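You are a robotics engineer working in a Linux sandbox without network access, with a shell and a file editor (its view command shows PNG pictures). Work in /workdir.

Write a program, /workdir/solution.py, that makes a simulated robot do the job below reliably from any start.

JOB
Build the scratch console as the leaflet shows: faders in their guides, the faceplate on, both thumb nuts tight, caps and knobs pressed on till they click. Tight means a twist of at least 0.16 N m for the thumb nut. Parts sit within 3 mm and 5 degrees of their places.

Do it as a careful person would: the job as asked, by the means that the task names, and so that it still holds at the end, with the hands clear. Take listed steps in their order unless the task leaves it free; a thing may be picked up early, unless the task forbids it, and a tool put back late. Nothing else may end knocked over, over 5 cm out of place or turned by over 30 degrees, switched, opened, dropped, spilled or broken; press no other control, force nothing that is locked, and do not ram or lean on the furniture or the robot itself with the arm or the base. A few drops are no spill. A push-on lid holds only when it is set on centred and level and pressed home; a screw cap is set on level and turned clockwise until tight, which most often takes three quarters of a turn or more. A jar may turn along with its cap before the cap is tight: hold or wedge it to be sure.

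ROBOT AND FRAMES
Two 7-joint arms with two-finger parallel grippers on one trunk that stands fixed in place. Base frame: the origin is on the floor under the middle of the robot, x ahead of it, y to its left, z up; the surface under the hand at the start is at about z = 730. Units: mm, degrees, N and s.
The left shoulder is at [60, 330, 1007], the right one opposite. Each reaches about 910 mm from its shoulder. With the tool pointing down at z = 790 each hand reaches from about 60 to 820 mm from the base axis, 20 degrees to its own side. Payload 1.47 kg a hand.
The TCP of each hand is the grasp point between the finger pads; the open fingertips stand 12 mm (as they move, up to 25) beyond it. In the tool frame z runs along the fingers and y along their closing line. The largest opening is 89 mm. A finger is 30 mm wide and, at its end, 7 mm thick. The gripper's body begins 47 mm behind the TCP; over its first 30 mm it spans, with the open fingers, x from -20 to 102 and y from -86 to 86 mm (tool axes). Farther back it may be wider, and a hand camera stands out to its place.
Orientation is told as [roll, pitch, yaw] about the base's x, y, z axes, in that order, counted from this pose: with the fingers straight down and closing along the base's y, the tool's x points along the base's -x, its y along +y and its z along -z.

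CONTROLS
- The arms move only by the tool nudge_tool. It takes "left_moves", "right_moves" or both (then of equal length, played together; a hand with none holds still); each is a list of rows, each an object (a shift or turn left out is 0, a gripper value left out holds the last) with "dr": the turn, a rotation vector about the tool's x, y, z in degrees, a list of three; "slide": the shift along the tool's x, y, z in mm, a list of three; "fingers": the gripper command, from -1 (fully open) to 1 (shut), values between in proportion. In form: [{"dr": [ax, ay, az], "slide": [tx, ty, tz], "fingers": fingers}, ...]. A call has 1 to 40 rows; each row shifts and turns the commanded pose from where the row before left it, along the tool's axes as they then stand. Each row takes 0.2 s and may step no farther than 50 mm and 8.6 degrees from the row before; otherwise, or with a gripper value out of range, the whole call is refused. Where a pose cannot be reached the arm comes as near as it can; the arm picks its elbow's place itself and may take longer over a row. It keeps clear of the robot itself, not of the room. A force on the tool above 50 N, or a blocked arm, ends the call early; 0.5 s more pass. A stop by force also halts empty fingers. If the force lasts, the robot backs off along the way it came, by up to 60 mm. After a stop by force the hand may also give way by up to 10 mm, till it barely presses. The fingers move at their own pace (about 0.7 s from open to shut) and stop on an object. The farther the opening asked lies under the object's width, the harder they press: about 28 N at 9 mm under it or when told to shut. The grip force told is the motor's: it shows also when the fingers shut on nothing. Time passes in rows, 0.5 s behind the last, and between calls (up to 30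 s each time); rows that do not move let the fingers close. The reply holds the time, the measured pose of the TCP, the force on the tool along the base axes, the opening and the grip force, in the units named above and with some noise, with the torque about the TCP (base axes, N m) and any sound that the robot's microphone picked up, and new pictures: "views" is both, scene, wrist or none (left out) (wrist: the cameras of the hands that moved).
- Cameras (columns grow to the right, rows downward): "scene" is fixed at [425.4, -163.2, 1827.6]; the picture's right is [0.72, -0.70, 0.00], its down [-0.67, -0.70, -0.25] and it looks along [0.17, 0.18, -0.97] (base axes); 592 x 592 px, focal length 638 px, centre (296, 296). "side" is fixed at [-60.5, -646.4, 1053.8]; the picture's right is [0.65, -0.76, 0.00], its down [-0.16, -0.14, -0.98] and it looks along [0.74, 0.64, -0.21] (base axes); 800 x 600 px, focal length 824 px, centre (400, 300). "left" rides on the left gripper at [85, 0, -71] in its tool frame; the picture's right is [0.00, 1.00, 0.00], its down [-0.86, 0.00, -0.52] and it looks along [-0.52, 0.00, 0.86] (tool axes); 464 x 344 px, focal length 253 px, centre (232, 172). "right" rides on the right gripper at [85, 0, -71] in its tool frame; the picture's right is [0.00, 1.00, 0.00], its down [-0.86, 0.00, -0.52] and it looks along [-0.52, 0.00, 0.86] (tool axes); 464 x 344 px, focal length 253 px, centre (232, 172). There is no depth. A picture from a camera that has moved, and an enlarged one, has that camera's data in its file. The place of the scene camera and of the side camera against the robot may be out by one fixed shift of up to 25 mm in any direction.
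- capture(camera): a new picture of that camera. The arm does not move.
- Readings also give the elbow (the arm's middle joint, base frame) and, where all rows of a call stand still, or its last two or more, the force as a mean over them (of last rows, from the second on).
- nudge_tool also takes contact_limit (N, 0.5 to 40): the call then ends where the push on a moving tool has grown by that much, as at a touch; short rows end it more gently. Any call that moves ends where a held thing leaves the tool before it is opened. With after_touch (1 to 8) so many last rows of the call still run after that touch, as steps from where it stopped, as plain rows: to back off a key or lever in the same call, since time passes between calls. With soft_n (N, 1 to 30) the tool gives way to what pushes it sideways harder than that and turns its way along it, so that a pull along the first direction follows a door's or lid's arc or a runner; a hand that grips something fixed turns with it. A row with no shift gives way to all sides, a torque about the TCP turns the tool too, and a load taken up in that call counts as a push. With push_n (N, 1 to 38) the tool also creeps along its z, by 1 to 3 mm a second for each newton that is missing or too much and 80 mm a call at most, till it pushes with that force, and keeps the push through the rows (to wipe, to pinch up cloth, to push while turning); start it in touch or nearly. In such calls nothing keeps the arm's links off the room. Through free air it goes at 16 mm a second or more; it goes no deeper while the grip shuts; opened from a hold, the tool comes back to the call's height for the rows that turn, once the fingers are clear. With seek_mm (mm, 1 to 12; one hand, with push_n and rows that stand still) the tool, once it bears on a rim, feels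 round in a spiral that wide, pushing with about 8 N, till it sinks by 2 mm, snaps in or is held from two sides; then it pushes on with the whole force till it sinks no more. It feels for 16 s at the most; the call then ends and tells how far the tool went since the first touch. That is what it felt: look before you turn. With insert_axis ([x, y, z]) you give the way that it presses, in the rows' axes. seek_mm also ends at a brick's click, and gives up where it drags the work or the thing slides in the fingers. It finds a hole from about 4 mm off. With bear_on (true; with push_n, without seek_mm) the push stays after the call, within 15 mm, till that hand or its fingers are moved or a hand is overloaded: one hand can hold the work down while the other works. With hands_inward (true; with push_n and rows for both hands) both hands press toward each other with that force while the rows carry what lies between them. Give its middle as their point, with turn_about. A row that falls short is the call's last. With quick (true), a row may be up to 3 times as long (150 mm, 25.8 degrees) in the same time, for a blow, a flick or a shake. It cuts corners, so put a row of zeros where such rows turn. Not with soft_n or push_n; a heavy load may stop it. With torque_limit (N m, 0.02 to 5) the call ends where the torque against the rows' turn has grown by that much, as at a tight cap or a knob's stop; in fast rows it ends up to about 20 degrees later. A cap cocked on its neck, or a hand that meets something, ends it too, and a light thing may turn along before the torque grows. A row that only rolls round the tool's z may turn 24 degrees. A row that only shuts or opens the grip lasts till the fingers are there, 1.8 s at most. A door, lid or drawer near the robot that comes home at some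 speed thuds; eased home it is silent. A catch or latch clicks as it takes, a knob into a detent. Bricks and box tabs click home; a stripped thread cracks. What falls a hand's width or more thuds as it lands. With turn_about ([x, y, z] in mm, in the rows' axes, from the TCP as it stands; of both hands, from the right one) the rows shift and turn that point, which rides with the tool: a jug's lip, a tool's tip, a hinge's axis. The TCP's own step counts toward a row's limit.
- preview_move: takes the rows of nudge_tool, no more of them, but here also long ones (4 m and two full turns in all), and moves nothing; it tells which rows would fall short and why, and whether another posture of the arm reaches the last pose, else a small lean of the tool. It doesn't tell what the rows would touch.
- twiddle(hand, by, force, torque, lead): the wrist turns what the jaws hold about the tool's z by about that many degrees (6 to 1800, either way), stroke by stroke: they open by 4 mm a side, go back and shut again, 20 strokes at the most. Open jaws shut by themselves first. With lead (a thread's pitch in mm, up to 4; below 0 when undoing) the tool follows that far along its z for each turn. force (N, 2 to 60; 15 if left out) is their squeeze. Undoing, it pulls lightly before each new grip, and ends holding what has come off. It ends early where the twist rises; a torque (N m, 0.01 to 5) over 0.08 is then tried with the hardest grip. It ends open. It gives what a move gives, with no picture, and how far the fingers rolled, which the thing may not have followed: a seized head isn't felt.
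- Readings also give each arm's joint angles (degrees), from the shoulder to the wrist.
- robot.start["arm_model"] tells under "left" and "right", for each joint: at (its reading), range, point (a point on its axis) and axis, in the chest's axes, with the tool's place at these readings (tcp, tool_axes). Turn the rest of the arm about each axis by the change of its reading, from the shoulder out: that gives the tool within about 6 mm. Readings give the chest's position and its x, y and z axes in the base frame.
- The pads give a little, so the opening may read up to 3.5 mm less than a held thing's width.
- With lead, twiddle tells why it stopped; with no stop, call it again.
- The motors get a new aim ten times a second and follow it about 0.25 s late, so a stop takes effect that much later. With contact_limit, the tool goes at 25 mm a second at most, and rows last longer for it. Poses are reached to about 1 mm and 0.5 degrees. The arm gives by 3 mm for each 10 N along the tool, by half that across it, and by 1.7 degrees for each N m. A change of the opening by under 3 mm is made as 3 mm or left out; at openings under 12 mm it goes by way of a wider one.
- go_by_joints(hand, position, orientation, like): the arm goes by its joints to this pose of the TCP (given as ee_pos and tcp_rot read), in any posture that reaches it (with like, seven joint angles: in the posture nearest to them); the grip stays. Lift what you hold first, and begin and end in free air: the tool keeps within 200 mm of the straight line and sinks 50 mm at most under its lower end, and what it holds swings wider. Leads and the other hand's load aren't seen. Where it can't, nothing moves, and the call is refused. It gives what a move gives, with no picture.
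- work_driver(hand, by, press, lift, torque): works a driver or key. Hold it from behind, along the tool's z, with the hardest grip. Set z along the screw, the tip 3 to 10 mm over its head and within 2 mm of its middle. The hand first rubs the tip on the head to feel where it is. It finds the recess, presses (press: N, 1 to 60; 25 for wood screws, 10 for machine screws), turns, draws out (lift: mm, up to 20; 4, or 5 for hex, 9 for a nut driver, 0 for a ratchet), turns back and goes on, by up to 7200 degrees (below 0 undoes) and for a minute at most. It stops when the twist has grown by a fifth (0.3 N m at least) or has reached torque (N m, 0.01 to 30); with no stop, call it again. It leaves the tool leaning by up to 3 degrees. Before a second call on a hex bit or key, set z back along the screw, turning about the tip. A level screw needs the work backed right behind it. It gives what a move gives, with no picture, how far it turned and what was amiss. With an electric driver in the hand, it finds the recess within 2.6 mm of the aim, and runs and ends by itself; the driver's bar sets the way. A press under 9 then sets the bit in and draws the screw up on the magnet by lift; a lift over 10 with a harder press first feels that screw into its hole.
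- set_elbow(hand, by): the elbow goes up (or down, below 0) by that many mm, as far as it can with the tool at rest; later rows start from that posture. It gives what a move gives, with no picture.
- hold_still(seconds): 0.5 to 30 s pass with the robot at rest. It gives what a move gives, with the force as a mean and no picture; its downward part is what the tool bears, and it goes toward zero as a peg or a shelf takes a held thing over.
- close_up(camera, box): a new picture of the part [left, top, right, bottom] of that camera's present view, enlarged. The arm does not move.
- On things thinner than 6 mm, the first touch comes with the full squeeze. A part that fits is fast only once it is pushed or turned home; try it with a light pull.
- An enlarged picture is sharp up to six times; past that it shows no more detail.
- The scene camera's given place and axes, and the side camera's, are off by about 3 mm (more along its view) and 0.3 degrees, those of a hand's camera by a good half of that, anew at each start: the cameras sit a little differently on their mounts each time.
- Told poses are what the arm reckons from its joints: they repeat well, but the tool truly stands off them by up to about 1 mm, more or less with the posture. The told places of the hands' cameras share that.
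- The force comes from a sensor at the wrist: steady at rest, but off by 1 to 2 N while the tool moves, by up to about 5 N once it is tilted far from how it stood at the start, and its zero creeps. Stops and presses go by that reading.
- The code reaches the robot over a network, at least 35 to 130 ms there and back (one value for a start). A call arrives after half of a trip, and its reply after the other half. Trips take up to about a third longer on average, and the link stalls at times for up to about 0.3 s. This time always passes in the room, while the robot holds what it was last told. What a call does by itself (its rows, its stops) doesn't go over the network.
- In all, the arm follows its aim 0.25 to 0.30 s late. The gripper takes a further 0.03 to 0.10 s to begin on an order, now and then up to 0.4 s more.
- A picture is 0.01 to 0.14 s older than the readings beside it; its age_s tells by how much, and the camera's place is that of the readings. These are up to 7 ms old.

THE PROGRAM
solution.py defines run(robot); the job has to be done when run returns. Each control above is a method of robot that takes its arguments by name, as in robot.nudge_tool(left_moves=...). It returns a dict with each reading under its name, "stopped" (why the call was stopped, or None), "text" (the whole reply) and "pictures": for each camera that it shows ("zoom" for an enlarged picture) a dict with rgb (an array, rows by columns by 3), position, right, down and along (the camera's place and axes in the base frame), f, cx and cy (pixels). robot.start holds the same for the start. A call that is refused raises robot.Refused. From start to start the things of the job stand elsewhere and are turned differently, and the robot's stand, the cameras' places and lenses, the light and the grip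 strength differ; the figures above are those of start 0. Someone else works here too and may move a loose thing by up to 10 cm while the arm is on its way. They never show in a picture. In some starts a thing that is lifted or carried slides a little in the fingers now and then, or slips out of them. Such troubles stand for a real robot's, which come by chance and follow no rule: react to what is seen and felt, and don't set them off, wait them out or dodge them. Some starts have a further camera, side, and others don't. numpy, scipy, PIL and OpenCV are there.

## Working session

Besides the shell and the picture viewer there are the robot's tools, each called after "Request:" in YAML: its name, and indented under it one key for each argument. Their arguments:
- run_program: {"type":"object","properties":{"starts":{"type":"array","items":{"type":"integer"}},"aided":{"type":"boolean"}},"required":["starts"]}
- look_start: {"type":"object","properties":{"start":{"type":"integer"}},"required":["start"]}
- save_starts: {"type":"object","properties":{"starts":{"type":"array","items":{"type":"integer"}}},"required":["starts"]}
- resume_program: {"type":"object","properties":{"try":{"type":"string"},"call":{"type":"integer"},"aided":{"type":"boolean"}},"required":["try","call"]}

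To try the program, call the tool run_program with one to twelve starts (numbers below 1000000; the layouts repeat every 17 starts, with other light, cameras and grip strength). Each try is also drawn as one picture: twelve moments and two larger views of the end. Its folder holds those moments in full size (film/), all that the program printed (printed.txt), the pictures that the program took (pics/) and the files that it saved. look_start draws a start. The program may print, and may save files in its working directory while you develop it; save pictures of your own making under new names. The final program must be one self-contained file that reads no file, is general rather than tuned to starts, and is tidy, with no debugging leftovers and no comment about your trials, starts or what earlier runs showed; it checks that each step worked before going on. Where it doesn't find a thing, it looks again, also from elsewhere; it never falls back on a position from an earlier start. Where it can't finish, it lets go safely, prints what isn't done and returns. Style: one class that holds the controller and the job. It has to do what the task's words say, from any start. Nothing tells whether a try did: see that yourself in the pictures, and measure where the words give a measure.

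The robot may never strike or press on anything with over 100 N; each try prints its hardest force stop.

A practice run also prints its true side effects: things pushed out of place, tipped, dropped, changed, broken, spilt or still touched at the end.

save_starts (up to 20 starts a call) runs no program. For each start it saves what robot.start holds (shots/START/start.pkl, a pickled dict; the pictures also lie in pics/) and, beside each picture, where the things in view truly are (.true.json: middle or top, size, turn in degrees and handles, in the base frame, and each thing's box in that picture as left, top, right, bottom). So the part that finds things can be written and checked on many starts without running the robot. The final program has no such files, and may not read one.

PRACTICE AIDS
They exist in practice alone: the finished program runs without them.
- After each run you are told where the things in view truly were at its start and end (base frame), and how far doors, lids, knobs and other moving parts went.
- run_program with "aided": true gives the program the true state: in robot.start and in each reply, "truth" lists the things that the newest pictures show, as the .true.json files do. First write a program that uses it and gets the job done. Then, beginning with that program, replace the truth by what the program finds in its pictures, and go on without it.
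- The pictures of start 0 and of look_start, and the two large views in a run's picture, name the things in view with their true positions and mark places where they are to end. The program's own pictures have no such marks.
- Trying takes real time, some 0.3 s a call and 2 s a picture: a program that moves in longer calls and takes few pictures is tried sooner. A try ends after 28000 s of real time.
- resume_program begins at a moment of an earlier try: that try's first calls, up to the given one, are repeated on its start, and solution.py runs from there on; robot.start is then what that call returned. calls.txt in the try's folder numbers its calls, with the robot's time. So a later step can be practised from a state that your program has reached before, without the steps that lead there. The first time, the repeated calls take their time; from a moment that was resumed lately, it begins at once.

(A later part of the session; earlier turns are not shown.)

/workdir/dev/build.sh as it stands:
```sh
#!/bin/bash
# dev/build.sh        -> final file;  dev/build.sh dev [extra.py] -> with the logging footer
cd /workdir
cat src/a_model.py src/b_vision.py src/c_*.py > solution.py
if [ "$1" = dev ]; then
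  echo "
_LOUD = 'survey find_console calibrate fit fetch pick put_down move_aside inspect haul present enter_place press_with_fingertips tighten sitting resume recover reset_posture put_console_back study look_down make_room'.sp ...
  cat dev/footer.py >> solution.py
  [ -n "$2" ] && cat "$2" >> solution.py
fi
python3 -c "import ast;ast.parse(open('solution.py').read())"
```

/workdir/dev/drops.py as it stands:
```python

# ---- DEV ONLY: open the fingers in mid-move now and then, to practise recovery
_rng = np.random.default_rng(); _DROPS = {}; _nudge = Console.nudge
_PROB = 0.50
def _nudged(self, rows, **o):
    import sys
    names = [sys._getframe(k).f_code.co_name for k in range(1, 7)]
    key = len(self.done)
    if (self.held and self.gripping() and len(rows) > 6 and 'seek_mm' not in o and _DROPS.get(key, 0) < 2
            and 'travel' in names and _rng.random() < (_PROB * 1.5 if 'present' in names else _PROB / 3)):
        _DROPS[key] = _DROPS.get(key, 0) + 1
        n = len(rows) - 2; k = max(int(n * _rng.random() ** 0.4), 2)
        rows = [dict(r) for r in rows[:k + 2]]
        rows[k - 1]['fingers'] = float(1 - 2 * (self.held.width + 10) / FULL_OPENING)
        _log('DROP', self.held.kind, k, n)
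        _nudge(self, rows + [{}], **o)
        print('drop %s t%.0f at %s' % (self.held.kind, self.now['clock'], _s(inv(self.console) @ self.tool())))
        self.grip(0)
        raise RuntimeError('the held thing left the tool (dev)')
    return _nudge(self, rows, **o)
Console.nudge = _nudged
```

```bash
cd /workdir; cp -r src tmp/src_022; cat dev/footer.py; dev/build.sh dev dev/drops.py; wc -l solution.py
```

```text
# ======================= DEV FOOTER (never in the final file) =======================
import time as _t, pickle as _p, traceback as _tb, os as _os
from PIL import Image as _I
np.set_printoptions(suppress=True, precision=1, linewidth=200)
_LOG = open('log.txt', 'w'); _D = [0]; _C = [None]; _N = [0]
def _log(*a): print('  ' * _D[0] + ' '.join(str(x) for x in a), file=_LOG, flush=True)
def _s(x):
    if isinstance(x, np.ndarray) and x.shape == (4, 4):
        up = np.degrees(np.arccos(min(1, abs(x[2, 2]))))
        return '<%.1f %.1f %.1f x%.0f%s>' % (*x[:3, 3], bearing(x[:3, 0] if up < 70 else x[:3, 2]), ' t%.0f' % up if up > 1.5 else '')
    if isinstance(x, SimpleNamespace):
        d = vars(x)
        if 'rgb' in d: return 'view%d' % d.get('n', -1)
        if 'up' in d: return 'grasp(%s w%.0f o%.0f)' % (_s(x.tool), x.width, d.get('opening', 0))
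        if 'place' in d: return x.kind
        if 'T' in d: return '%s%s%s' % (d.get('kind', ''), _s(x.T), ' %.2f/%.0f' % (x.share, x.merit) if 'share' in d else '')
        return 'ns'
    if isinstance(x, (tuple, list)): return '(' + ','.join(_s(y) for y in x[:4]) + ')'
    if isinstance(x, np.ndarray) and x.ndim == 2: return 'array'
    if isinstance(x, float): return '%.2f' % x
    return str(x)
def _state(c):
    return '@%s F%s o%.1f t%.0f' % (_s(c.tool()), np.array(c.read('ft_force')), c.read('opening'), c.now['clock'])
def _wrap(name, quiet=False):
    f = getattr(Console, name)
    def g(self, *a, **k):
        if not quiet: _log(name, *[_s(x) for x in a], k or '')
        _D[0] += 1; t0 = _t.process_time()
        try:
            r = f(self, *a, **k)
        except Exception as e:
            _D[0] -= 1
            if not getattr(e, 'seen', 0):
                e.seen = 1; _log('!!', name, repr(e), _state(self), self.read('joint angles'))
                print('!! t%.0f %s: %s' % (self.now['clock'], name, str(e)[:90]))
                if not isinstance(e, RuntimeError): _log(_tb.format_exc())
            raise
        _D[0] -= 1; dt = _t.process_time() - t0
        if quiet == 'state': _log(name, *[_s(x) for x in a], '->', _s(r), _state(self))
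        elif quiet == 'joints': _log(name, *[_s(x) for x in a], _state(self), np.round(self.read('joint angles')).astype(int))
        elif quiet or r is not None: _log(name, '->', _s(r), 'cpu%.1f' % dt if dt > 1 else '')
        return r
    setattr(Console, name, g)
for _n in _LOUD:
    if hasattr(Console, _n): _wrap(_n)
for _n in ('feel', 'grip'): _wrap(_n, 'state')
for _n in ('travel', 'swing'): _wrap(_n, 'joints')
for _n in ('fitting_grasp', 'moving_plan', 'placing', 'fit_console', 'check_hold', 'height', 'find'): _wrap(_n, True)
_forget = Console.forget
def _forgetd(self, part):
    import sys
    if sys._getframe(1).f_code.co_name not in ('pick', 'resume'): _log('FORGET', _s(part), 'by', sys._getframe(1).f_code.co_name, 'view', len(_V) - 1)
    return _forget(self, part)
Console.forget = _forgetd
_enter = Console.enter
def _enterd(self, part):
    old = list(self.parts); _enter(self, part)
    gone = [_s(p) for p in old if not any(p is q for q in self.parts)]
    if gone: _log('REPLACED', gone, 'by', _s(part))
Console.enter = _enterd
_P = [0]; _press = Console.press
def _pressd(self, *a):
    _P[0] = 1
    try: return _press(self, *a)
    finally: _P[0] = 0
Console.press = _pressd
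_drag = Console.drag
def _dragd(self, *a):
    _P[0] = 1
    try: return _drag(self, *a)
    finally: _P[0] = 0
Console.drag = _dragd
_cmd = Console.command
def _command(self, control, **a):
    _C[0] = self; r = _cmd(self, control, **a); _N[0] += 1
    known = ('clock', 'left_', 'right_', 'chest', 'truth', 'stops so far', 'left joints', 'right joints')
    ex = [l[:110] for l in r['text'].split('\n') if l.strip() and not l.startswith(known) and 'as was asked' not in l]
    if control not in ('capture', 'close_up') and (ex or 'seek_mm' in a or _P[0]): _log('>> call', _N[0], ex, _state(self))
    self.truth = r.get('truth') or getattr(self, 'truth', None)
    return r
Console.command = _command
_V = []; _LAST = [None]
_view = Console.view
def _viewd(self, *a, **k):
    v = _view(self, *a, **k); v.n = len(_V); v.fits = []; v.meta = dict(hand=self.hand, wood=self.wood.get(self.hand), console=self.console, done=len(self.done), truth=getattr(self, 'truth', None), tool=self.tool(), opening=self.read('opening'), parts=[(p.kind, p.T.copy()) for p in self.parts], room=self.room, table=self.table); _LAST[0] = v
    _V.append({**{k: x for k, x in vars(v).items() if k not in ('soft', 'screened', 'wood')}, 'rgb': cv2.imencode('.png', v.rgb.astype(np.uint8))[1]}); return v
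Console.view = _viewd
_hold = Console.check_hold
def _holdd(self):
    _Q[0] += 1
    try: r = _hold(self)
    finally: _Q[0] -= 1
    support([_LAST[0]], SHAPES[self.held.kind], self.tool() @ self.held.hold); return r
Console.check_hold = _holdd
_refine, _support, _recognise = refine, support, recognise
_Q = [0]
def support(views, pieces, T):
    r = _support(views, pieces, T)
    if not _Q[0]:
        _log('support', _s(views), _s(T), '%.2f %.0f' % r)
        for v in views: v.fits.append((T, list(pieces)))
    return r
def refine(*a, **k):
    r = _refine(*a, **k)
    if k.get('mount'): _log('seat', r[1][:3, 3], np.round(turn_vector(r[1]), 2).tolist())
    return r
_ft = fit_tilted
def fit_tilted(views, pieces, guesses):
    _Q[0] += 1
    try: r = _ft(views, pieces, guesses)
    finally: _Q[0] -= 1
    for f in sorted(r, key=lambda f: -f.merit)[:3][::-1]:
        _log('tilted', _s(views), _s(f))
        for v in views: v.fits.append((f.T, list(pieces)))
    return r
_locate = locate
def locate(*a, **k):
    _Q[0] += 1
    try: r = _locate(*a, **k)
    finally: _Q[0] -= 1
    if not _Q[0] and r: _log('locate', _s(a[0]), _s(r[0])); a[0].fits.append((r[0].T, list(a[1])))
    return r
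def recognise(view, wood, kinds, centre, radius, *a, **k):
    _Q[0] += 1
    try: r = _recognise(view, wood, kinds, centre, radius, *a, **k)
    finally: _Q[0] -= 1
    _log('recognise', _s(view), centre, '%.0f' % radius, '->', _s(r))
    if r: view.fits.append((r.T, SHAPES[r.kind]))
    return r
_run = run
def run(robot):
    t0 = _t.time()
    try: _run(robot)
    finally:
        _p.dump(_V, open('views.pkl', 'wb')); import resource
        print('calls %d views %d clock %.0f cpu %.0f real %.0f MB %.0f' % (_N[0], len(_V), _C[0].now['clock'], _t.process_time(), _t.time() - t0, resource.getrusage(resource.RUSAGE_SELF).ru_maxrss / 1024))
2003 solution.py
```

Request:
run_program:
  starts: [58,59,60,61,62,63]
  aided: true

```text
start 58: the program ran to its end; ended at 3266 s after 1525 calls; force stops 0; side effects: none; picture: runs/022_start58/film.png
truly, at the start (base frame, mm): channel fader middle [791.0, -77.0, 751.0], turned -102.0 degrees; channel fader middle [670.0, -84.0, 751.0], turned -26.0 degrees; crossfader middle [671.0, -178.0, 751.0], turned 117.0 degrees; faceplate middle [689.0, 437.0, 740.0], turned -128.0 degrees; channel fader cap middle [563.0, -220.0, 736.0], turned -97.0 degrees; channel fader cap middle [558.0, -277.0, 736.0], turned -10.0 degrees; crossfader cap middle [407.0, 51.0, 736.0], turned 110.0 degrees; thumb nut middle [727.0, -246.0, 739.0], turned 2.0 degrees; thumb nut middle [533.0, -64.0, 739.0], turned -72.0 degrees; filter knob middle [759.0, -174.0, 740.0], turned -142.0 degrees; master knob middle [811.0, -198.0, 740.0], turned -150.0 degrees; filter knob middle [594.0, -71.0, 740.0], turned -178.0 degrees; console chassis middle [680.0, 100.0, 773.0], turned -90.0 degrees
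truly, at the end (base frame, mm): channel fader middle [665.0, 45.0, 794.0], turned -92.0 degrees; channel fader middle [668.0, 154.0, 794.0], turned -92.0 degrees; crossfader middle [591.0, 102.0, 794.0], turned -2.0 degrees; faceplate middle [675.0, 99.0, 806.0], turned -92.0 degrees; channel fader cap middle [668.0, 154.0, 812.0], turned -91.0 degrees; channel fader cap middle [665.0, 45.0, 812.0], turned -92.0 degrees; crossfader cap middle [591.0, 102.0, 812.0], turned 178.0 degrees; thumb nut middle [572.0, 182.0, 807.0], turned 161.0 degrees; thumb nut middle [777.0, 16.0, 807.0], turned -117.0 degrees; filter knob middle [751.0, 49.0, 811.0], turned 47.0 degrees; master knob middle [753.0, 97.0, 811.0], turned -137.0 degrees; filter knob middle [754.0, 145.0, 811.0], turned 23.0 degrees
drop channel fader t185 at <100.4 -34.0 153.6 x29>
!! t186 travel: the held thing left the tool (dev)
drop channel fader t246 at <64.5 -19.4 148.1 x4>
!! t247 travel: the held thing left the tool (dev)
!! t353 travel: stopped in row 9 (right hand): the held thing left the tool; the commanded pose is now the
!! t455 travel: stopped in row 4 (right hand): the held thing left the tool; the commanded pose is now the
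drop channel fader t502 at <49.1 -136.8 137.3 x-14>
!! t503 travel: the held thing left the tool (dev)
drop crossfader t588 at <-83.9 1.5 153.7 x90>
!! t589 travel: the held thing left the tool (dev)
!! t652 make_room: the crossfader cannot be gripped where it lies
drop crossfader t858 at <-83.8 0.4 151.4 x90>
!! t859 travel: the held thing left the tool (dev)
drop faceplate t1086 at <45.3 34.8 144.7 x-6>
!! t1087 travel: the held thing left the tool (dev)
drop faceplate t1260 at <116.1 130.7 145.1 x-5 t22>
!! t1261 travel: the held thing left the tool (dev)
drop thumb nut t1469 at <82.5 -135.4 118.5 x45>
!! t1470 travel: the held thing left the tool (dev)
drop thumb nut t1499 at <82.8 -133.7 118.2 x45>
!! t1500 travel: the held thing left the tool (dev)
drop thumb nut t1719 at <-76.3 66.3 145.6 x64>
!! t1720 travel: the held thing left the tool (dev)
drop thumb nut t1884 at <-7.3 -54.3 144.6 x47>
!! t1886 travel: the held thing left the tool (dev)
!! t1944 travel: stopped in row 6 (right hand): the held thing left the tool; the commanded pose is now the
drop channel cap t2307 at <27.0 -0.9 142.9 x-7>
!! t2308 travel: the held thing left the tool (dev)
drop channel cap t2417 at <-9.0 55.1 144.4 x0>
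!! t2418 travel: the held thing left the tool (dev)
drop crossfader cap t2604 at <-50.3 -214.5 60.6 x151 t30>
!! t2606 travel: the held thing left the tool (dev)
drop crossfader cap t2636 at <-80.0 -12.4 141.5 x83>
!! t2637 travel: the held thing left the tool (dev)
drop filter knob t2782 at <77.1 48.5 146.1 x52>
!! t2784 travel: the held thing left the tool (dev)
drop master knob t2955 at <162.6 -223.1 130.5 x20>
!! t2956 travel: the held thing left the tool (dev)
drop filter knob t3060 at <77.7 -47.8 142.2 x-18>
!! t3061 travel: the held thing left the tool (dev)
drop filter knob t3150 at <104.4 -123.3 140.0 x69>
!! t3151 travel: the held thing left the tool (dev)
The console is built.
calls 1525 views 477 clock 3266 cpu 844 real 3408 MB 308

start 59: the program ran to its end; ended at 2358 s after 1114 calls; force stops 0; side effects: none; picture: runs/022_start59/film.png
truly, at the start (base frame, mm): channel fader middle [724.0, -421.0, 751.0], turned 145.0 degrees; channel fader middle [730.0, -199.0, 751.0], turned -72.0 degrees; crossfader middle [482.0, -548.0, 751.0], turned -90.0 degrees; faceplate middle [580.0, 287.0, 740.0], turned 56.0 degrees; channel fader cap middle [519.0, 89.0, 736.0], turned -54.0 degrees; channel fader cap middle [450.0, -301.0, 736.0], turned -114.0 degrees; crossfader cap middle [520.0, -250.0, 736.0], turned 70.0 degrees; thumb nut middle [286.0, -97.0, 739.0], turned -44.0 degrees; thumb nut middle [394.0, -254.0, 739.0], turned -23.0 degrees; filter knob middle [652.0, -244.0, 740.0], turned 25.0 degrees; master knob middle [402.0, -166.0, 740.0], turned -118.0 degrees; filter knob middle [475.0, -218.0, 740.0], turned 164.0 degrees; console chassis middle [580.0, -50.0, 773.0], turned -90.0 degrees
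truly, at the end (base frame, mm): channel fader middle [571.0, -106.0, 794.0], turned 90.0 degrees; channel fader middle [572.0, 5.0, 794.0], turned -90.0 degrees; crossfader middle [496.0, -51.0, 794.0], turned 0.0 degrees; faceplate middle [581.0, -51.0, 806.0], turned -90.0 degrees; channel fader cap middle [571.0, -106.0, 812.0], turned -90.0 degrees; channel fader cap middle [572.0, 5.0, 812.0], turned -90.0 degrees; crossfader cap middle [496.0, -51.0, 812.0], turned 0.0 degrees; thumb nut middle [475.0, 30.0, 807.0], turned -123.0 degrees; thumb nut middle [685.0, -130.0, 807.0], turned -52.0 degrees; filter knob middle [658.0, -2.0, 811.0], turned 39.0 degrees; master knob middle [658.0, -50.0, 811.0], turned -111.0 degrees; filter knob middle [658.0, -98.0, 811.0], turned -42.0 degrees
drop channel fader t263 at <-6.5 -54.9 151.3 x-0>
!! t264 travel: the held thing left the tool (dev)
drop channel fader t318 at <-9.9 -54.7 152.2 x0>
!! t320 travel: the held thing left the tool (dev)
drop crossfader t389 at <-69.3 -30.1 149.9 x84>
!! t391 travel: the held thing left the tool (dev)
drop thumb nut t562 at <104.5 -78.1 144.7 x16>
!! t563 travel: the held thing left the tool (dev)
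drop thumb nut t677 at <10.5 -296.8 149.1 x-30>
!! t678 travel: the held thing left the tool (dev)
drop channel cap t1124 at <-8.2 55.3 144.6 x0>
!! t1126 travel: the held thing left the tool (dev)
drop channel cap t1292 at <0.4 -326.5 66.6 x56>
!! t1293 travel: the held thing left the tool (dev)
drop channel cap t1476 at <10.2 -144.8 119.0 x-22>
!! t1477 travel: the held thing left the tool (dev)
drop channel cap t1510 at <2.0 -104.1 127.3 x-15>
!! t1512 travel: the held thing left the tool (dev)
drop crossfader cap t1633 at <21.2 -305.0 61.7 x113 t12>
!! t1634 travel: the held thing left the tool (dev)
drop crossfader cap t1663 at <65.4 -389.3 61.4 x-102 t12>
!! t1664 travel: the held thing left the tool (dev)
drop filter knob t1753 at <60.4 19.8 145.6 x35>
!! t1754 travel: the held thing left the tool (dev)
drop filter knob t1921 at <80.3 -17.2 141.4 x25>
!! t1923 travel: the held thing left the tool (dev)
drop filter knob t2266 at <31.5 -170.8 105.4 x-1>
!! t2267 travel: the held thing left the tool (dev)
drop filter knob t2299 at <78.2 -48.6 144.9 x-9>
!! t2300 travel: the held thing left the tool (dev)
The console is built.
calls 1114 views 348 clock 2358 cpu 377 real 2440 MB 275

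start 60: the program ran to its end; ended at 2658 s after 1343 calls; force stops 0; side effects: none; picture: runs/022_start60/film.png
truly, at the start (base frame, mm): channel fader middle [425.0, -326.0, 751.0], turned 134.0 degrees; channel fader middle [534.0, -412.0, 751.0], turned -46.0 degrees; crossfader middle [631.0, -349.0, 751.0], turned 44.0 degrees; faceplate middle [389.0, 192.0, 740.0], turned 84.0 degrees; channel fader cap middle [456.0, -479.0, 736.0], turned 55.0 degrees; channel fader cap middle [520.0, -272.0, 736.0], turned -55.0 degrees; crossfader cap middle [612.0, -519.0, 736.0], turned -168.0 degrees; thumb nut middle [398.0, -121.0, 739.0], turned -134.0 degrees; thumb nut middle [449.0, -251.0, 739.0], turned -24.0 degrees; filter knob middle [416.0, -29.0, 740.0], turned 37.0 degrees; master knob middle [617.0, -476.0, 740.0], turned -114.0 degrees; filter knob middle [782.0, -290.0, 740.0], turned -87.0 degrees; console chassis middle [580.0, -50.0, 773.0], turned -90.0 degrees
truly, at the end (base frame, mm): channel fader middle [572.0, -105.0, 794.0], turned -90.0 degrees; channel fader middle [572.0, 5.0, 794.0], turned -90.0 degrees; crossfader middle [496.0, -50.0, 794.0], turned 180.0 degrees; faceplate middle [580.0, -50.0, 806.0], turned -90.0 degrees; channel fader cap middle [572.0, -105.0, 812.0], turned 90.0 degrees; crossfader cap middle [496.0, -50.0, 812.0], turned 179.0 degrees; thumb nut middle [685.0, -130.0, 807.0], turned -178.0 degrees; thumb nut middle [475.0, 30.0, 807.0], turned -62.0 degrees; filter knob middle [658.0, -2.0, 811.0], turned 48.0 degrees; master knob middle [658.0, -50.0, 811.0], turned -46.0 degrees; filter knob middle [658.0, -98.0, 811.0], turned 140.0 degrees
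drop channel fader t117 at <-29.4 -79.2 133.2 x15>
!! t118 travel: the held thing left the tool (dev)
drop channel fader t181 at <-18.8 -40.1 144.2 x11>
!! t183 travel: the held thing left the tool (dev)
drop channel fader t254 at <-14.9 -55.3 151.9 x0>
!! t256 travel: the held thing left the tool (dev)
drop channel fader t342 at <-9.9 -54.7 151.6 x0>
!! t343 travel: the held thing left the tool (dev)
drop thumb nut t626 at <75.5 -97.7 134.1 x11>
!! t628 travel: the held thing left the tool (dev)
drop thumb nut t853 at <-105.3 80.7 144.3 x45>
!! t854 travel: the held thing left the tool (dev)
drop channel cap t1226 at <15.1 -45.8 138.0 x-15>
!! t1228 travel: the held thing left the tool (dev)
drop channel cap t1258 at <29.8 -267.5 61.8 x62 t15>
!! t1259 travel: the held thing left the tool (dev)
drop channel cap t1413 at <-8.3 -54.8 144.6 x-0>
!! t1414 travel: the held thing left the tool (dev)
drop channel cap t1579 at <-7.2 -54.6 144.6 x0>
!! t1580 travel: the held thing left the tool (dev)
drop crossfader cap t1782 at <-84.6 0.1 145.3 x90>
!! t1784 travel: the held thing left the tool (dev)
drop filter knob t1999 at <78.4 47.4 144.5 x35>
!! t2000 travel: the held thing left the tool (dev)
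drop filter knob t2170 at <78.9 47.6 144.4 x26>
!! t2171 travel: the held thing left the tool (dev)
drop master knob t2350 at <84.8 -304.9 132.3 x-0>
!! t2351 travel: the held thing left the tool (dev)
drop master knob t2418 at <77.6 1.3 143.4 x32>
!! t2419 travel: the held thing left the tool (dev)
drop filter knob t2558 at <64.2 -110.5 127.3 x-7>
!! t2559 travel: the held thing left the tool (dev)
drop filter knob t2598 at <63.1 -77.6 133.2 x-13>
!! t2599 travel: the held thing left the tool (dev)
The console is built.
calls 1343 views 474 clock 2658 cpu 491 real 2641 MB 324

start 61: the program ran to its end; ended at 3180 s after 1513 calls; force stops 0; side effects: none; picture: runs/022_start61/film.png
truly, at the start (base frame, mm): channel fader middle [688.0, -108.0, 751.0], turned 140.0 degrees; channel fader middle [640.0, -300.0, 751.0], turned 65.0 degrees; crossfader middle [379.0, -322.0, 751.0], turned -172.0 degrees; faceplate middle [484.0, 337.0, 740.0], turned -11.0 degrees; channel fader cap middle [589.0, -136.0, 736.0], turned -128.0 degrees; channel fader cap middle [697.0, -187.0, 736.0], turned 58.0 degrees; crossfader cap middle [487.0, -120.0, 736.0], turned 103.0 degrees; thumb nut middle [638.0, -215.0, 739.0], turned 126.0 degrees; thumb nut middle [554.0, -206.0, 739.0], turned 27.0 degrees; filter knob middle [541.0, -126.0, 740.0], turned -61.0 degrees; master knob middle [422.0, -207.0, 740.0], turned 44.0 degrees; filter knob middle [558.0, -262.0, 740.0], turned -101.0 degrees; console chassis middle [580.0, 50.0, 773.0], turned -90.0 degrees
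truly, at the end (base frame, mm): channel fader middle [572.0, -4.0, 794.0], turned 89.0 degrees; channel fader middle [574.0, 106.0, 794.0], turned 89.0 degrees; crossfader middle [498.0, 53.0, 794.0], turned -1.0 degrees; faceplate middle [581.0, 51.0, 806.0], turned -91.0 degrees; channel fader cap middle [572.0, -4.0, 812.0], turned 89.0 degrees; channel fader cap middle [574.0, 106.0, 812.0], turned -90.0 degrees; crossfader cap middle [498.0, 53.0, 812.0], turned -2.0 degrees; thumb nut middle [478.0, 133.0, 807.0], turned 142.0 degrees; thumb nut middle [685.0, -31.0, 807.0], turned 57.0 degrees; filter knob middle [658.0, 1.0, 811.0], turned -89.0 degrees; master knob middle [659.0, 49.0, 811.0], turned 52.0 degrees; filter knob middle [660.0, 97.0, 811.0], turned -23.0 degrees
drop channel fader t196 at <72.5 -85.9 143.8 x22>
!! t197 travel: the held thing left the tool (dev)
drop faceplate t377 at <-17.2 242.0 146.1 x65>
!! t379 travel: the held thing left the tool (dev)
drop faceplate t410 at <-1.4 0.2 146.9 x-0>
!! t411 travel: the held thing left the tool (dev)
!! t627 travel: stopped in row 21 (left hand): the held thing left the tool; the commanded pose is now the
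!! t799 travel: stopped in row 5 (left hand): the held thing left the tool; the commanded pose is now the 
!! t963 travel: stopped in row 4 (left hand): the held thing left the tool; the commanded pose is now the 
drop thumb nut t1198 at <79.4 -170.9 104.4 x22>
!! t1200 travel: the held thing left the tool (dev)
drop thumb nut t1239 at <98.5 -110.9 131.5 x27>
!! t1240 travel: the held thing left the tool (dev)
drop channel cap t1771 at <99.3 -260.4 131.5 x-42>
!! t1773 travel: the held thing left the tool (dev)
drop channel cap t1845 at <199.2 -201.7 61.3 x83 t9>
!! t1846 travel: the held thing left the tool (dev)
drop channel cap t2031 at <60.7 -145.4 121.0 x-28>
!! t2032 travel: the held thing left the tool (dev)
!! t2058 pick: the channel cap is not between the fingers
drop channel cap t2139 at <-8.1 -55.3 145.2 x0>
!! t2140 travel: the held thing left the tool (dev)
drop crossfader cap t2328 at <-47.5 -192.7 60.7 x-61 t30>
!! t2329 travel: the held thing left the tool (dev)
drop crossfader cap t2387 at <85.1 -409.8 62.0 x113 t8>
!! t2388 travel: the held thing left the tool (dev)
drop filter knob t2482 at <78.1 47.2 147.0 x38>
!! t2483 travel: the held thing left the tool (dev)
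drop filter knob t2594 at <84.4 19.0 153.8 x16>
!! t2595 travel: the held thing left the tool (dev)
!! t2607 swing: it found no way there; nothing moved
drop master knob t2759 at <40.5 -88.9 132.0 x30>
!! t2761 travel: the held thing left the tool (dev)
drop master knob t2804 at <77.6 1.0 144.6 x34>
!! t2805 travel: the held thing left the tool (dev)
drop filter knob t2948 at <78.7 -47.9 144.5 x-7>
!! t2950 travel: the held thing left the tool (dev)
!! t2961 swing: it found no way there; nothing moved
drop filter knob t3036 at <76.5 -78.8 138.2 x-9>
!! t3038 travel: the held thing left the tool (dev)
The console is built.
calls 1511 views 472 clock 3180 cpu 841 real 3487 MB 292

start 62: the program ran to its end; ended at 2252 s after 1099 calls; force stops 0; side effects: none; picture: runs/022_start62/film.png
truly, at the start (base frame, mm): channel fader middle [508.0, -68.0, 751.0], turned 178.0 degrees; channel fader middle [614.0, -209.0, 751.0], turned 109.0 degrees; crossfader middle [730.0, -321.0, 751.0], turned 134.0 degrees; faceplate middle [589.0, 449.0, 740.0], turned -57.0 degrees; channel fader cap middle [718.0, -191.0, 736.0], turned 36.0 degrees; channel fader cap middle [567.0, -114.0, 736.0], turned 71.0 degrees; crossfader cap middle [424.0, 132.0, 736.0], turned 67.0 degrees; thumb nut middle [413.0, 2.0, 739.0], turned 108.0 degrees; thumb nut middle [701.0, -94.0, 739.0], turned -72.0 degrees; filter knob middle [797.0, 26.0, 740.0], turned 166.0 degrees; master knob middle [521.0, -305.0, 740.0], turned -50.0 degrees; filter knob middle [748.0, -51.0, 740.0], turned 118.0 degrees
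truly, at the end (base frame, mm): channel fader middle [618.0, 154.0, 794.0], turned 88.0 degrees; channel fader middle [615.0, 45.0, 794.0], turned 88.0 degrees; crossfader middle [541.0, 102.0, 794.0], turned 178.0 degrees; faceplate middle [625.0, 99.0, 806.0], turned -92.0 degrees; channel fader cap middle [615.0, 45.0, 812.0], turned -91.0 degrees; channel fader cap middle [618.0, 154.0, 812.0], turned 88.0 degrees; crossfader cap middle [541.0, 102.0, 812.0], turned 178.0 degrees; thumb nut middle [727.0, 16.0, 807.0], turned 143.0 degrees; thumb nut middle [522.0, 182.0, 807.0], turned -81.0 degrees; filter knob middle [701.0, 49.0, 811.0], turned 176.0 degrees; master knob middle [703.0, 97.0, 811.0], turned -6.0 degrees; filter knob middle [704.0, 145.0, 811.0], turned -157.0 degrees
drop thumb nut t127 at <-194.5 -296.0 60.0 x20>
!! t129 travel: the held thing left the tool (dev)
drop channel fader t223 at <40.1 -100.7 133.8 x5>
!! t224 travel: the held thing left the tool (dev)
drop crossfader t314 at <20.1 -50.6 152.0 x80>
!! t315 travel: the held thing left the tool (dev)
drop crossfader t357 at <38.0 -147.7 152.6 x101>
!! t358 travel: the held thing left the tool (dev)
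drop thumb nut t488 at <105.8 -79.1 143.4 x35>
!! t489 travel: the held thing left the tool (dev)
drop thumb nut t523 at <73.3 -210.2 57.7 x87>
!! t524 travel: the held thing left the tool (dev)
drop thumb nut t785 at <60.6 0.5 145.9 x46>
!! t787 travel: the held thing left the tool (dev)
drop thumb nut t884 at <-81.7 56.6 142.7 x57>
!! t885 travel: the held thing left the tool (dev)
!! t1348 fetch: the channel cap could not be taken
drop channel cap t1386 at <85.9 -255.6 62.0 x139 t30>
!! t1387 travel: the held thing left the tool (dev)
drop channel cap t1501 at <-7.9 -54.6 145.2 x-0>
!! t1502 travel: the held thing left the tool (dev)
drop channel cap t1626 at <5.0 -65.3 142.3 x7>
!! t1627 travel: the held thing left the tool (dev)
drop crossfader cap t1788 at <-83.6 -0.1 144.5 x90>
!! t1789 travel: the held thing left the tool (dev)
drop filter knob t1953 at <99.6 -13.6 146.1 x45>
!! t1954 travel: the held thing left the tool (dev)
The console is built.
calls 1099 views 328 clock 2252 cpu 372 real 2384 MB 255

start 63: the program ran to its end; ended at 1485 s after 709 calls; force stops 0; side effects: mx nut0 is still touched; picture: runs/022_start63/film.png
truly, at the start (base frame, mm): channel fader middle [645.0, -194.0, 751.0], turned 66.0 degrees; channel fader middle [644.0, -450.0, 751.0], turned -14.0 degrees; crossfader middle [671.0, -334.0, 751.0], turned -39.0 degrees; faceplate middle [561.0, 328.0, 740.0], turned -154.0 degrees; channel fader cap middle [535.0, -140.0, 736.0], turned 154.0 degrees; channel fader cap middle [531.0, -268.0, 736.0], turned 51.0 degrees; crossfader cap middle [592.0, -267.0, 736.0], turned 131.0 degrees; thumb nut middle [570.0, -219.0, 739.0], turned -156.0 degrees; thumb nut middle [404.0, -221.0, 739.0],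 turned -126.0 degrees; filter knob middle [512.0, -218.0, 740.0], turned 90.0 degrees; master knob middle [418.0, -6.0, 740.0], turned 4.0 degrees; filter knob middle [475.0, -429.0, 740.0], turned -8.0 degrees; console chassis middle [580.0, 0.0, 773.0], turned -90.0 degrees
truly, at the end (base frame, mm): channel fader middle [541.0, -57.0, 794.0], turned 89.0 degrees; channel fader middle [541.0, 52.0, 794.0], turned -90.0 degrees; crossfader middle [465.0, -2.0, 794.0], turned -180.0 degrees; faceplate middle [549.0, -3.0, 806.0], turned -91.0 degrees; channel fader cap middle [459.0, -159.0, 739.0], turned 105.0 degrees; channel fader cap middle [532.0, -269.0, 736.0], turned 45.0 degrees; crossfader cap middle [596.0, -285.0, 736.0], turned 80.0 degrees; thumb nut middle [428.0, -465.0, 978.0], turned 1.0 degrees; thumb nut middle [653.0, -83.0, 807.0], turned -14.0 degrees; filter knob middle [519.0, -254.0, 740.0], turned -174.0 degrees; master knob middle [305.0, 74.0, 740.0], turned 30.0 degrees; filter knob middle [475.0, -429.0, 740.0], turned -8.0 degrees
drop channel fader t165 at <13.7 26.0 152.4 x5>
!! t167 travel: the held thing left the tool (dev)
drop channel fader t310 at <82.5 -133.4 145.5 x-17>
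!! t312 travel: the held thing left the tool (dev)
drop channel fader t426 at <-8.3 -54.7 152.3 x0>
!! t427 travel: the held thing left the tool (dev)
drop crossfader t490 at <7.9 -86.1 145.2 x77>
!! t492 travel: the held thing left the tool (dev)
drop crossfader t558 at <32.3 -154.2 143.7 x48>
!! t560 travel: the held thing left the tool (dev)
drop faceplate t696 at <-0.7 0.0 145.1 x0>
!! t697 travel: the held thing left the tool (dev)
drop faceplate t873 at <-1.4 -0.2 144.6 x-0>
!! t875 travel: the held thing left the tool (dev)
drop thumb nut t1060 at <78.4 -98.0 135.6 x18>
!! t1061 travel: the held thing left the tool (dev)
drop thumb nut t1094 at <104.3 -80.3 144.4 x27>
!! t1095 travel: the held thing left the tool (dev)
drop thumb nut t1384 at <-36.4 -27.1 145.5 x36>
!! t1385 travel: the held thing left the tool (dev)
!! t1428 swing: it found no way there; nothing moved
!! t1433 swing: it found no way there; nothing moved
!! t1438 swing: it found no way there; nothing moved
!! t1443 swing: it found no way there; nothing moved
!! t1448 swing: it found no way there; nothing moved
!! t1453 swing: it found no way there; nothing moved
!! t1458 swing: it found no way there; nothing moved
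!! t1462 swing: it found no way there; nothing moved
!! t1464 recover: there is no room to set the thumb nut down
!! t1467 recover: there is no room to set the thumb nut down
!! t1469 recover: there is no room to set the thumb nut down
!! t1471 recover: there is no room to set the thumb nut down
!! t1473 recover: there is no room to set the thumb nut down
!! t1475 recover: there is no room to set the thumb nut down
!! t1477 recover: there is no room to set the thumb nut down
!! t1479 recover: there is no room to set the thumb nut down
!! t1481 recover: there is no room to set the thumb nut down
Stopped: it found no way there; nothing moved. Not fitted: thumb nut, channel cap, channel cap, crossfader cap, filter knob, master knob, filter knob
calls 701 views 231 clock 1485 cpu 421 real 1719 MB 214
```

```bash
cd /workdir; grep -n "found no way" runs/022_start63/log.txt | head -3; n=$(grep -n "found no way" runs/022_start63/log.txt | head -1 | cut -d: -f1); sed -n "$((n-45)),$((n+30))p" runs/022_start63/log.txt | cut -c1-260
```

```text
1417:            !! swing Refused('it found no way there; nothing moved') @<623.3 -368.9 861.5 x57 t2> F[ 0.5 -0.9 -0.7] o24.1 t1428 [-0.8, 70.5, -14.4, 24.2, -168.2, -86.0, 116.2]
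1436:Refused: it found no way there; nothing moved
1446:        !! swing Refused('it found no way there; nothing moved') @<620.2 -369.3 899.5 x57 t2> F[ 0.8 -0.6 -0.5] o24.1 t1433 [0.5, 68.1, -25.0, 23.2, -158.6, -89.6, 114.0]
      support (view205) <444.9 80.0 801.5 x-1> 0.10 169
      support (view205) <445.1 80.0 803.4 x-1> 0.09 167
      support (view205) <445.3 79.9 805.3 x-1> 0.09 168
      travel <426.2 74.1 894.0 x107> @<425.6 73.7 893.9 x107> F[ 0.6 -1.3 -0.1] o36.0 t1393 [ 21  21  30 106 -12  57 -50]
      support (view206) <445.0 79.9 798.0 x-1> 0.04 170
      support (view206) <445.0 80.1 799.2 x-1> 0.03 170
      support (view206) <445.1 79.9 804.5 x-1> 0.02 169
      support (view206) <445.1 79.9 807.4 x-1> 0.02 169
  resume -> False 
  fetch thumb nut 
      look_down 425.60 73.70 320 
        grip 20 -> None @<425.8 73.7 894.1 x107> F[ 0.7 -1.2 -0.2] o20.1 t1395
        travel <400.0 44.3 942.0 x48 t30> @<399.8 44.5 941.8 x48 t30> F[ 0.8 -0.3 -0.3] o20.1 t1398 [ 16  -8  33 141  12  16  -9]
      look_down -> view207 
      recognise view208 [ 457.5 -162.3  730. ] 14 -> channel cap<457.0 -158.2 749.0 x-165> 0.88/42
      look_down 380 80.00 320 
        travel <356.7 48.8 942.0 x52 t30> @<356.9 48.4 941.9 x52 t30> F[ 0.7 -0.3 -0.4] o20.1 t1401 [ 22 -13  32 146  19  16 -14]
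      look_down -> view209 
      look_down 590 80.00 320 
        travel <559.7 55.5 942.0 x38 t30> @<559.9 56.7 941.9 x38 t30> F[ 1.   0.  -0.4] o20.1 t1404 [ 13  17  25 113 -17  22  12]
      look_down -> view210 
      look_down 380 -170.00 320 
        travel <347.0 -149.2 942.0 x-33 t30> @<346.9 -149.1 941.1 x-34 t30> F[ 1.2 -0.4  0. ] o20.1 t1407 [ 26 -31  22 153 -24  52  93]
      look_down -> view211 
      recognise view212 [ 538.4 -207.1  730. ] 14 -> thumb nut<541.3 -207.8 748.0 x0> 0.93/90
    find -> thumb nut<541.3 -207.8 748.0 x0> 0.93/90 cpu3.3
    fitting_grasp -> None 
    move_aside thumb nut<541.3 -207.8 748.0 x0> 0.93/90 
      moving_plan -> (grasp(<537.3 -221.9 757.0 x74 t60> w25 o39),<618.3 -409.1 760.1 x50 t30>) 
      pick thumb nut<541.3 -207.8 748.0 x0> 0.93/90 grasp(<537.3 -221.9 757.0 x74 t60> w25 o39) 
        grip 38.60 -> None @<346.8 -149.3 941.0 x-34 t30> F[ 1.1 -0.5  0. ] o38.9 t1411
        travel <537.3 -221.9 807.0 x74 t60> @<537.6 -222.2 806.6 x74 t60> F[ 0.8  0.2 -0.5] o38.9 t1415 [ -58   71   60   99 -173  -37   76]
        inspect thumb nut<541.3 -207.8 748.0 x0> 0.93/90 
          support (view214) <541.4 -207.9 748.0 x-0> 0.87 175
          recognise view214 [ 541.3 -207.8  730. ] 15 -> thumb nut<541.4 -207.9 748.0 x-0> 0.87/65
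        inspect -> True 
        feel <537.4 -222.0 765.0 x74 t60> 5.00 -> False @<537.9 -222.2 765.3 x74 t60> F[ 0.4 -0.1 -0.3] o38.9 t1419
        feel <537.4 -222.0 757.0 x74 t60> 3 -> False @<537.0 -221.6 757.5 x74 t60> F[0.6 0.  0. ] o38.9 t1420
        grip 0 -> None @<536.9 -221.5 757.6 x74 t60> F[ 0.4 -0.1  0.1] o24.1 t1422
      pick -> True 
      feel <536.9 -221.5 772.6 x74 t60> 5 11 -> False @<537.7 -221.9 772.2 x74 t60> F[ 0.7  0.1 -0.9] o24.1 t1424
      put_down <618.7 -408.7 759.8 x50 t30> 
          >> call 653 ['right hand out of reach, approached as far as the arm can: row 12 (row 12: the arm is stretched; short by 13.0'] @<626.5 -369.4 812.3 x58 t2> F[ 1.3 -0.6 -1. ] o24.1 t1427
          reset_posture 
            >> call 654 ['right hand out of reach, approached as far as the arm can: row 3 (row 3: joint 6 at its end (1 is at the shoul'] @<623.3 -368.9 861.5 x57 t2> F[ 0.5 -0.9 -0.7] o24.1 t1428
            !! swing Refused('it found no way there; nothing moved') @<623.3 -368.9 861.5 x57 t2> F[ 0.5 -0.9 -0.7] o24.1 t1428 [-0.8, 70.5, -14.4, 24.2, -168.2, -86.0, 116.2]
            Traceback (most recent call last):
  File "solution.py", line 1876, in g
    r = f(self, *a, **k)
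  File "solution.py", line 940, in swing
    self.command('go_by_joints', hand=self.hand, position=goal[:3, 3].tolist(),
    ~~~~~~~~~~~~^^^^^^^^^^^^^^^^^^^^^^^^^^^^^^^^^^^^^^^^^^^^^^^^^^^^^^^^^^^^^^^
                 orientation=angles.tolist(), like=joints.tolist())
                 ^^^^^^^^^^^^^^^^^^^^^^^^^^^^^^^^^^^^^^^^^^^^^^^^^^
  File "solution.py", line 1921, in _command
    _C[0] = self; r = _cmd(self, control, **a); _N[0] += 1
                      ~~~~^^^^^^^^^^^^^^^^^^^^
  File "solution.py", line 781, in command
    reply = getattr(self.robot, control)(**arguments)
           ~~~~~~~~~~~~^^
Refused: it found no way there; nothing moved

recover 
  feel <623.3 -368.9 876.5 x57 t2> 5 11 -> False @<622.1 -369.3 877.4 x57 t2> F[ 1.  -1.  -0.7] o24.1 t1430
  check_hold -> True 
  support (view215) <621.4 -371.0 859.5 x-25 t62> 0.91 154
  put_down <618.8 -408.1 760.6 x49 t30> 
      >> call 657 ['right hand out of reach, approached as far as the arm can: row 2 (row 2: the arm is stretched; short by 26.0 m'] @<621.9 -369.2 877.6 x57 t2> F[ 1.1 -0.9 -0.8] o24.1 t1432
      reset_posture 
        >> call 658 ['right hand out of reach, approached as far as the arm can: row 2 (row 2: joint 6 at its end (1 is at the shoul'] @<620.2 -369.3 899.5 x57 t2> F[ 0.8 -0.6 -0.5] o24.1 t1433
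        !! swing Refused('it found no way there; nothing moved') @<620.2 -369.3 899.5 x57 t2> F[ 0.8 -0.6 -0.5] o24.1 t1433 [0.5, 68.1, -25.0, 23.2, -158.6, -89.6, 114.0]
        Traceback (most recent call last):
```

```bash
cd /workdir; for n in $(grep -n "found no way" runs/022_start61/log.txt | cut -d: -f1); do sed -n "$((n-12)),$((n+10))p" runs/022_start61/log.txt | cut -c1-240; echo -----; done
```

```text
      support (view381) <595.0 93.6 811.3 x-1> 0.19 199
      support (view381) <595.1 93.1 816.1 x-1> 0.13 192
      travel <544.6 9.2 864.0 x68 t45> @<543.7 9.0 864.2 x68 t45> F[ 0.4  0.4 -0.4] o35.8 t2603 [-32  40  62 129 -10  -1 -44]
      support (view382) <595.2 93.4 803.7 x-1> 0.09 202
      support (view382) <595.2 93.7 809.4 x-1> 0.12 201
      support (view382) <595.0 93.3 811.9 x-1> 0.11 196
      support (view382) <595.1 93.2 815.5 x-1> 0.08 196
  resume -> False 
  fetch filter knob 
      look_down 543.70 9.00 320 
        grip 20 -> None @<543.9 9.0 864.3 x68 t45> F[ 0.5  0.4 -0.5] o19.8 t2605
          reset_posture 
            !! swing Refused('it found no way there; nothing moved') @<544.2 9.0 950.0 x68 t45> F[ 0.8  0.6 -0.6] o19.8 t2607 [-44.0, 33.6, 77.4, 127.4, -7.6, 10.4, -40.3]
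            Traceback (most recent call last):
  File "solution.py", line 1876, in g
    r = f(self, *a, **k)
  File "solution.py", line 940, in swing
    self.command('go_by_joints', hand=self.hand, position=goal[:3, 3].tolist(),
    ~~~~~~~~~~~~^^^^^^^^^^^^^^^^^^^^^^^^^^^^^^^^^^^^^^^^^^^^^^^^^^^^^^^^^^^^^^^
                 orientation=angles.tolist(), like=joints.tolist())
                 ^^^^^^^^^^^^^^^^^^^^^^^^^^^^^^^^^^^^^^^^^^^^^^^^^^
  File "solution.py", line 1921, in _command
    _C[0] = self; r = _cmd(self, control, **a); _N[0] += 1
-----
                 orientation=angles.tolist(), like=joints.tolist())
                 ^^^^^^^^^^^^^^^^^^^^^^^^^^^^^^^^^^^^^^^^^^^^^^^^^^
  File "solution.py", line 1921, in _command
    _C[0] = self; r = _cmd(self, control, **a); _N[0] += 1
                      ~~~~^^^^^^^^^^^^^^^^^^^^
  File "solution.py", line 781, in command
    reply = getattr(self.robot, control)(**arguments)
           ~~~~~~~~~~~~^^
Refused: it found no way there; nothing moved

recover 
  grip 19.80 -> None @<544.2 9.1 949.9 x68 t45> F[ 0.8  0.7 -0.6] o19.8 t2608
fit filter knob 
  resume filter knob 
    grip 36 -> None @<544.0 9.1 950.0 x68 t45> F[ 0.5  0.7 -0.6] o35.8 t2609
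    sitting filter knob [ 0.  5. 10. 15.] 
        reset_posture 
          swing <453.3 -54.5 990.0 x35> @<453.4 -54.9 991.0 x35> F[ 0.5  0.3 -0.4] o35.8 t2613 [ 32   1   3 112   0  67   0]
      travel <614.0 75.7 901.0 x38> @<614.0 76.3 899.7 x38> F[ 0.5  0.7 -0.2] o35.8 t2616 [36 51  1 52 -1 77 -2]
-----
      support (view441) <593.3 -2.4 810.6 x-1> 0.20 199
      support (view441) <593.1 -2.3 816.0 x-1> 0.13 199
      travel <542.0 -85.8 863.9 x62 t45> @<542.4 -85.4 864.2 x62 t45> F[ 0.5  1.  -0.6] o35.8 t2958 [-49  34  75 138  35  -1 -84]
      support (view442) <593.1 -2.1 803.5 x-1> 0.09 202
      support (view442) <593.2 -2.2 808.7 x-1> 0.11 201
      support (view442) <593.1 -2.4 812.3 x-1> 0.12 196
      support (view442) <593.1 -2.1 816.4 x-1> 0.06 202
  resume -> False 
  fetch filter knob 
      look_down 542.40 -85.40 320 
        grip 20 -> None @<542.5 -85.2 864.3 x62 t45> F[ 0.4  0.9 -0.6] o19.8 t2959
          reset_posture 
            !! swing Refused('it found no way there; nothing moved') @<542.6 -85.0 949.7 x62 t45> F[ 0.1  0.9 -0.6] o19.8 t2961 [-67.8, 20.6, 93.3, 135.2, 36.8, 13.4, -76.1]
            Traceback (most recent call last):
  File "solution.py", line 1876, in g
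    r = f(self, *a, **k)
  File "solution.py", line 940, in swing
    self.command('go_by_joints', hand=self.hand, position=goal[:3, 3].tolist(),
    ~~~~~~~~~~~~^^^^^^^^^^^^^^^^^^^^^^^^^^^^^^^^^^^^^^^^^^^^^^^^^^^^^^^^^^^^^^^
                 orientation=angles.tolist(), like=joints.tolist())
                 ^^^^^^^^^^^^^^^^^^^^^^^^^^^^^^^^^^^^^^^^^^^^^^^^^^
  File "solution.py", line 1921, in _command
    _C[0] = self; r = _cmd(self, control, **a); _N[0] += 1
-----
                 orientation=angles.tolist(), like=joints.tolist())
                 ^^^^^^^^^^^^^^^^^^^^^^^^^^^^^^^^^^^^^^^^^^^^^^^^^^
  File "solution.py", line 1921, in _command
    _C[0] = self; r = _cmd(self, control, **a); _N[0] += 1
                      ~~~~^^^^^^^^^^^^^^^^^^^^
  File "solution.py", line 781, in command
    reply = getattr(self.robot, control)(**arguments)
           ~~~~~~~~~~~~^^
Refused: it found no way there; nothing moved

recover 
  grip 19.80 -> None @<542.5 -85.0 949.6 x62 t45> F[ 0.2  0.9 -0.7] o19.8 t2962
fit filter knob 
  resume filter knob 
    grip 36 -> None @<542.5 -85.0 949.6 x62 t45> F[ 0.1  0.9 -0.7] o35.8 t2964
    sitting filter knob [ 0.  5. 10. 15.] 
        reset_posture 
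          swing <488.1 -112.6 990.0 x27> @<488.2 -113.3 990.2 x27> F[ 0.4  0.8 -0.6] o35.8 t2968 [ 22   1   5 112   0  67   0]
      travel <606.8 -11.9 900.9 x32> @<606.2 -11.3 900.8 x32> F[ 0.4  1.2 -0.5] o35.8 t2970 [28 36  3 78 -2 67  0]
-----
```

```bash
cd /workdir; grep -v "^  File\|^    [a-z_~^ ]\|Traceback\|^Refused\|^$" runs/022_start63/log.txt | tail -5 | cut -c1-200; grep -n "check_hold\|support\|!!\|put_down\|travel" runs/022_start63/log.txt | tail -60 | cut -c1-200 | head -50
```

```text
  feel <594.7 -396.1 1023.0 x52 t16> 5 11 -> False @<592.8 -393.2 1015.6 x52 t15> F[ 0.3 -1.4 -0.7] o24.1 t1481
  check_hold -> True 
  support (view230) <592.5 -399.1 998.3 x-122 t72> 0.90 155
!! recover RuntimeError('there is no room to set the thumb nut down') @<592.8 -393.2 1015.6 x52 t15> F[ 0.3 -1.4 -0.7] o24.1 t1481 [8.1, 57.5, -44.2, 27.5, -157.7, -95.8, 113.8]
travel <436.1 -466.7 1000.0 x-20> @<435.8 -467.9 1000.1 x-20> F[ 1.  -0.9 -1. ] o24.1 t1485 [  28   27  -67   94 -155  -76  156]
1403:        travel <537.3 -221.9 807.0 x74 t60> @<537.6 -222.2 806.6 x74 t60> F[ 0.8  0.2 -0.5] o38.9 t1415 [ -58   71   60   99 -173  -37   76]
1405:          support (view214) <541.4 -207.9 748.0 x-0> 0.87 175
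1413:      put_down <618.7 -408.7 759.8 x50 t30> 
1417:            !! swing Refused('it found no way there; nothing moved') @<623.3 -368.9 861.5 x57 t2> F[ 0.5 -0.9 -0.7] o24.1 t1428 [-0.8, 70.5, -14.4, 24.2, -168.2, -86.0, 116.2]
1440:  check_hold -> True 
1441:  support (view215) <621.4 -371.0 859.5 x-25 t62> 0.91 154
1442:  put_down <618.8 -408.1 760.6 x49 t30> 
1446:        !! swing Refused('it found no way there; nothing moved') @<620.2 -369.3 899.5 x57 t2> F[ 0.8 -0.6 -0.5] o24.1 t1433 [0.5, 68.1, -25.0, 23.2, -158.6, -89.6, 114.0]
1469:  check_hold -> True 
1470:  support (view216) <618.7 -371.2 897.2 x-25 t61> 0.90 155
1471:  put_down <618.6 -407.7 761.1 x48 t30> 
1475:        !! swing Refused('it found no way there; nothing moved') @<618.0 -370.0 924.6 x57 t3> F[ 0.8 -0.7 -0.4] o24.1 t1438 [3.2, 65.6, -38.0, 26.0, -147.6, -91.1, 110.5]
1498:  check_hold -> True 
1499:  support (view217) <615.7 -371.8 920.6 x-25 t60> 0.90 155
1500:  put_down <618.5 -407.6 761.2 x48 t30> 
1503:        !! swing Refused('it found no way there; nothing moved') @<614.5 -370.8 951.2 x57 t3> F[ 0.7 -1.  -1.1] o24.1 t1443 [2.9, 64.8, -43.5, 23.3, -142.4, -94.5, 109.8]
1526:  check_hold -> True 
1527:  support (view218) <612.4 -372.5 944.0 x-25 t60> 0.86 155
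1528:  put_down <618.3 -407.5 761.5 x48 t30> 
1531:        !! swing Refused('it found no way there; nothing moved') @<612.3 -370.6 962.1 x57 t4> F[ 0.7 -0.8 -1.1] o24.1 t1448 [4.1, 63.3, -46.6, 25.5, -140.2, -94.8, 108.5]
1554:  check_hold -> True 
1555:  support (view219) <611.7 -374.1 956.5 x-25 t60> 0.86 155
1556:  put_down <618.1 -407.3 761.8 x47 t30> 
1560:        !! swing Refused('it found no way there; nothing moved') @<612.5 -382.5 943.5 x55 t8> F[ 0.8 -0.6 -0.6] o24.1 t1453 [6.3, 66.3, -54.2, 25.6, -138.9, -94.3, 109.6]
1584:  check_hold -> True 
1585:  support (view220) <610.9 -386.7 938.8 x-28 t66> 0.89 155
1586:  put_down <617.7 -407.0 762.3 x46 t31> 
1590:        !! swing Refused('it found no way there; nothing moved') @<610.0 -390.3 935.7 x53 t12> F[ 0.7 -1.  -1.2] o24.1 t1458 [7.6, 68.4, -59.8, 25.3, -137.6, -94.8, 110.6]
1614:  check_hold -> True 
1615:  support (view221) <607.2 -395.6 930.4 x-122 t70> 0.92 155
1616:  put_down <617.5 -406.9 762.6 x46 t31> 
1620:        !! swing Refused('it found no way there; nothing moved') @<608.0 -395.6 935.3 x52 t16> F[ 0.5 -1.1 -0.9] o24.1 t1462 [8.5, 69.6, -63.6, 24.6, -137.4, -95.4, 111.4]
1643:  check_hold -> True 
1644:  support (view222) <605.7 -401.5 933.9 x-123 t73> 0.93 155
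1645:!! recover RuntimeError('there is no room to set the thumb nut down') @<606.7 -395.7 951.0 x52 t15> F[ 0.8 -0.9 -0.7] o24.1 t1464 [8.7, 67.8, -63.3, 25.0, -138.2, -95.8, 111.2]
1648:  check_hold -> True 
1649:  support (view223) <603.8 -401.8 944.8 x-123 t73> 0.93 155
1650:!! recover RuntimeError('there is no room to set the thumb nut down') @<604.7 -395.9 962.0 x52 t16> F[ 0.8 -0.7 -1.1] o24.1 t1467 [9.5, 66.3, -63.5, 26.8, -138.7, -95.8, 110.3]
1654:  check_hold -> True 
1655:  support (view224) <603.7 -401.8 949.7 x-122 t73> 0.92 155
1656:!! recover RuntimeError('there is no room to set the thumb nut down') @<604.5 -395.8 966.9 x52 t16> F[ 0.7 -1.2 -1. ] o24.1 t1469 [10.3, 65.4, -63.5, 28.1, -139.4, -95.3, 110.0]
1660:  check_hold -> True 
1661:  support (view225) <601.7 -401.9 960.4 x-122 t72> 0.91 155
1662:!! recover RuntimeError('there is no room to set the thumb nut down') @<602.4 -396.0 977.6 x52 t15> F[ 0.9 -1.1 -0.5] o24.1 t1471 [9.1, 63.9, -58.8, 26.6, -143.3, -95.8, 111.1]
1666:  check_hold -> True 
1667:  support (view226) <599.5 -401.8 970.5 x-122 t72> 0.90 155
1668:!! recover RuntimeError('there is no room to set the thumb nut down') @<600.1 -395.8 987.8 x52 t16> F[ 0.9 -1.  -0.8] o24.1 t1473 [9.1, 62.2, -55.3, 27.0, -147.2, -95.6, 111.7]
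1672:  check_hold -> True 
1673:  support (view227) <597.9 -402.4 977.2 x-122 t72> 0.90 155
1674:!! recover RuntimeError('there is no room to set the thumb nut down') @<598.5 -396.4 994.5 x52 t16> F[ 0.9 -1.2 -0.9] o24.1 t1475 [8.7, 61.2, -53.0, 26.8, -149.5, -95.7, 112.1]
```

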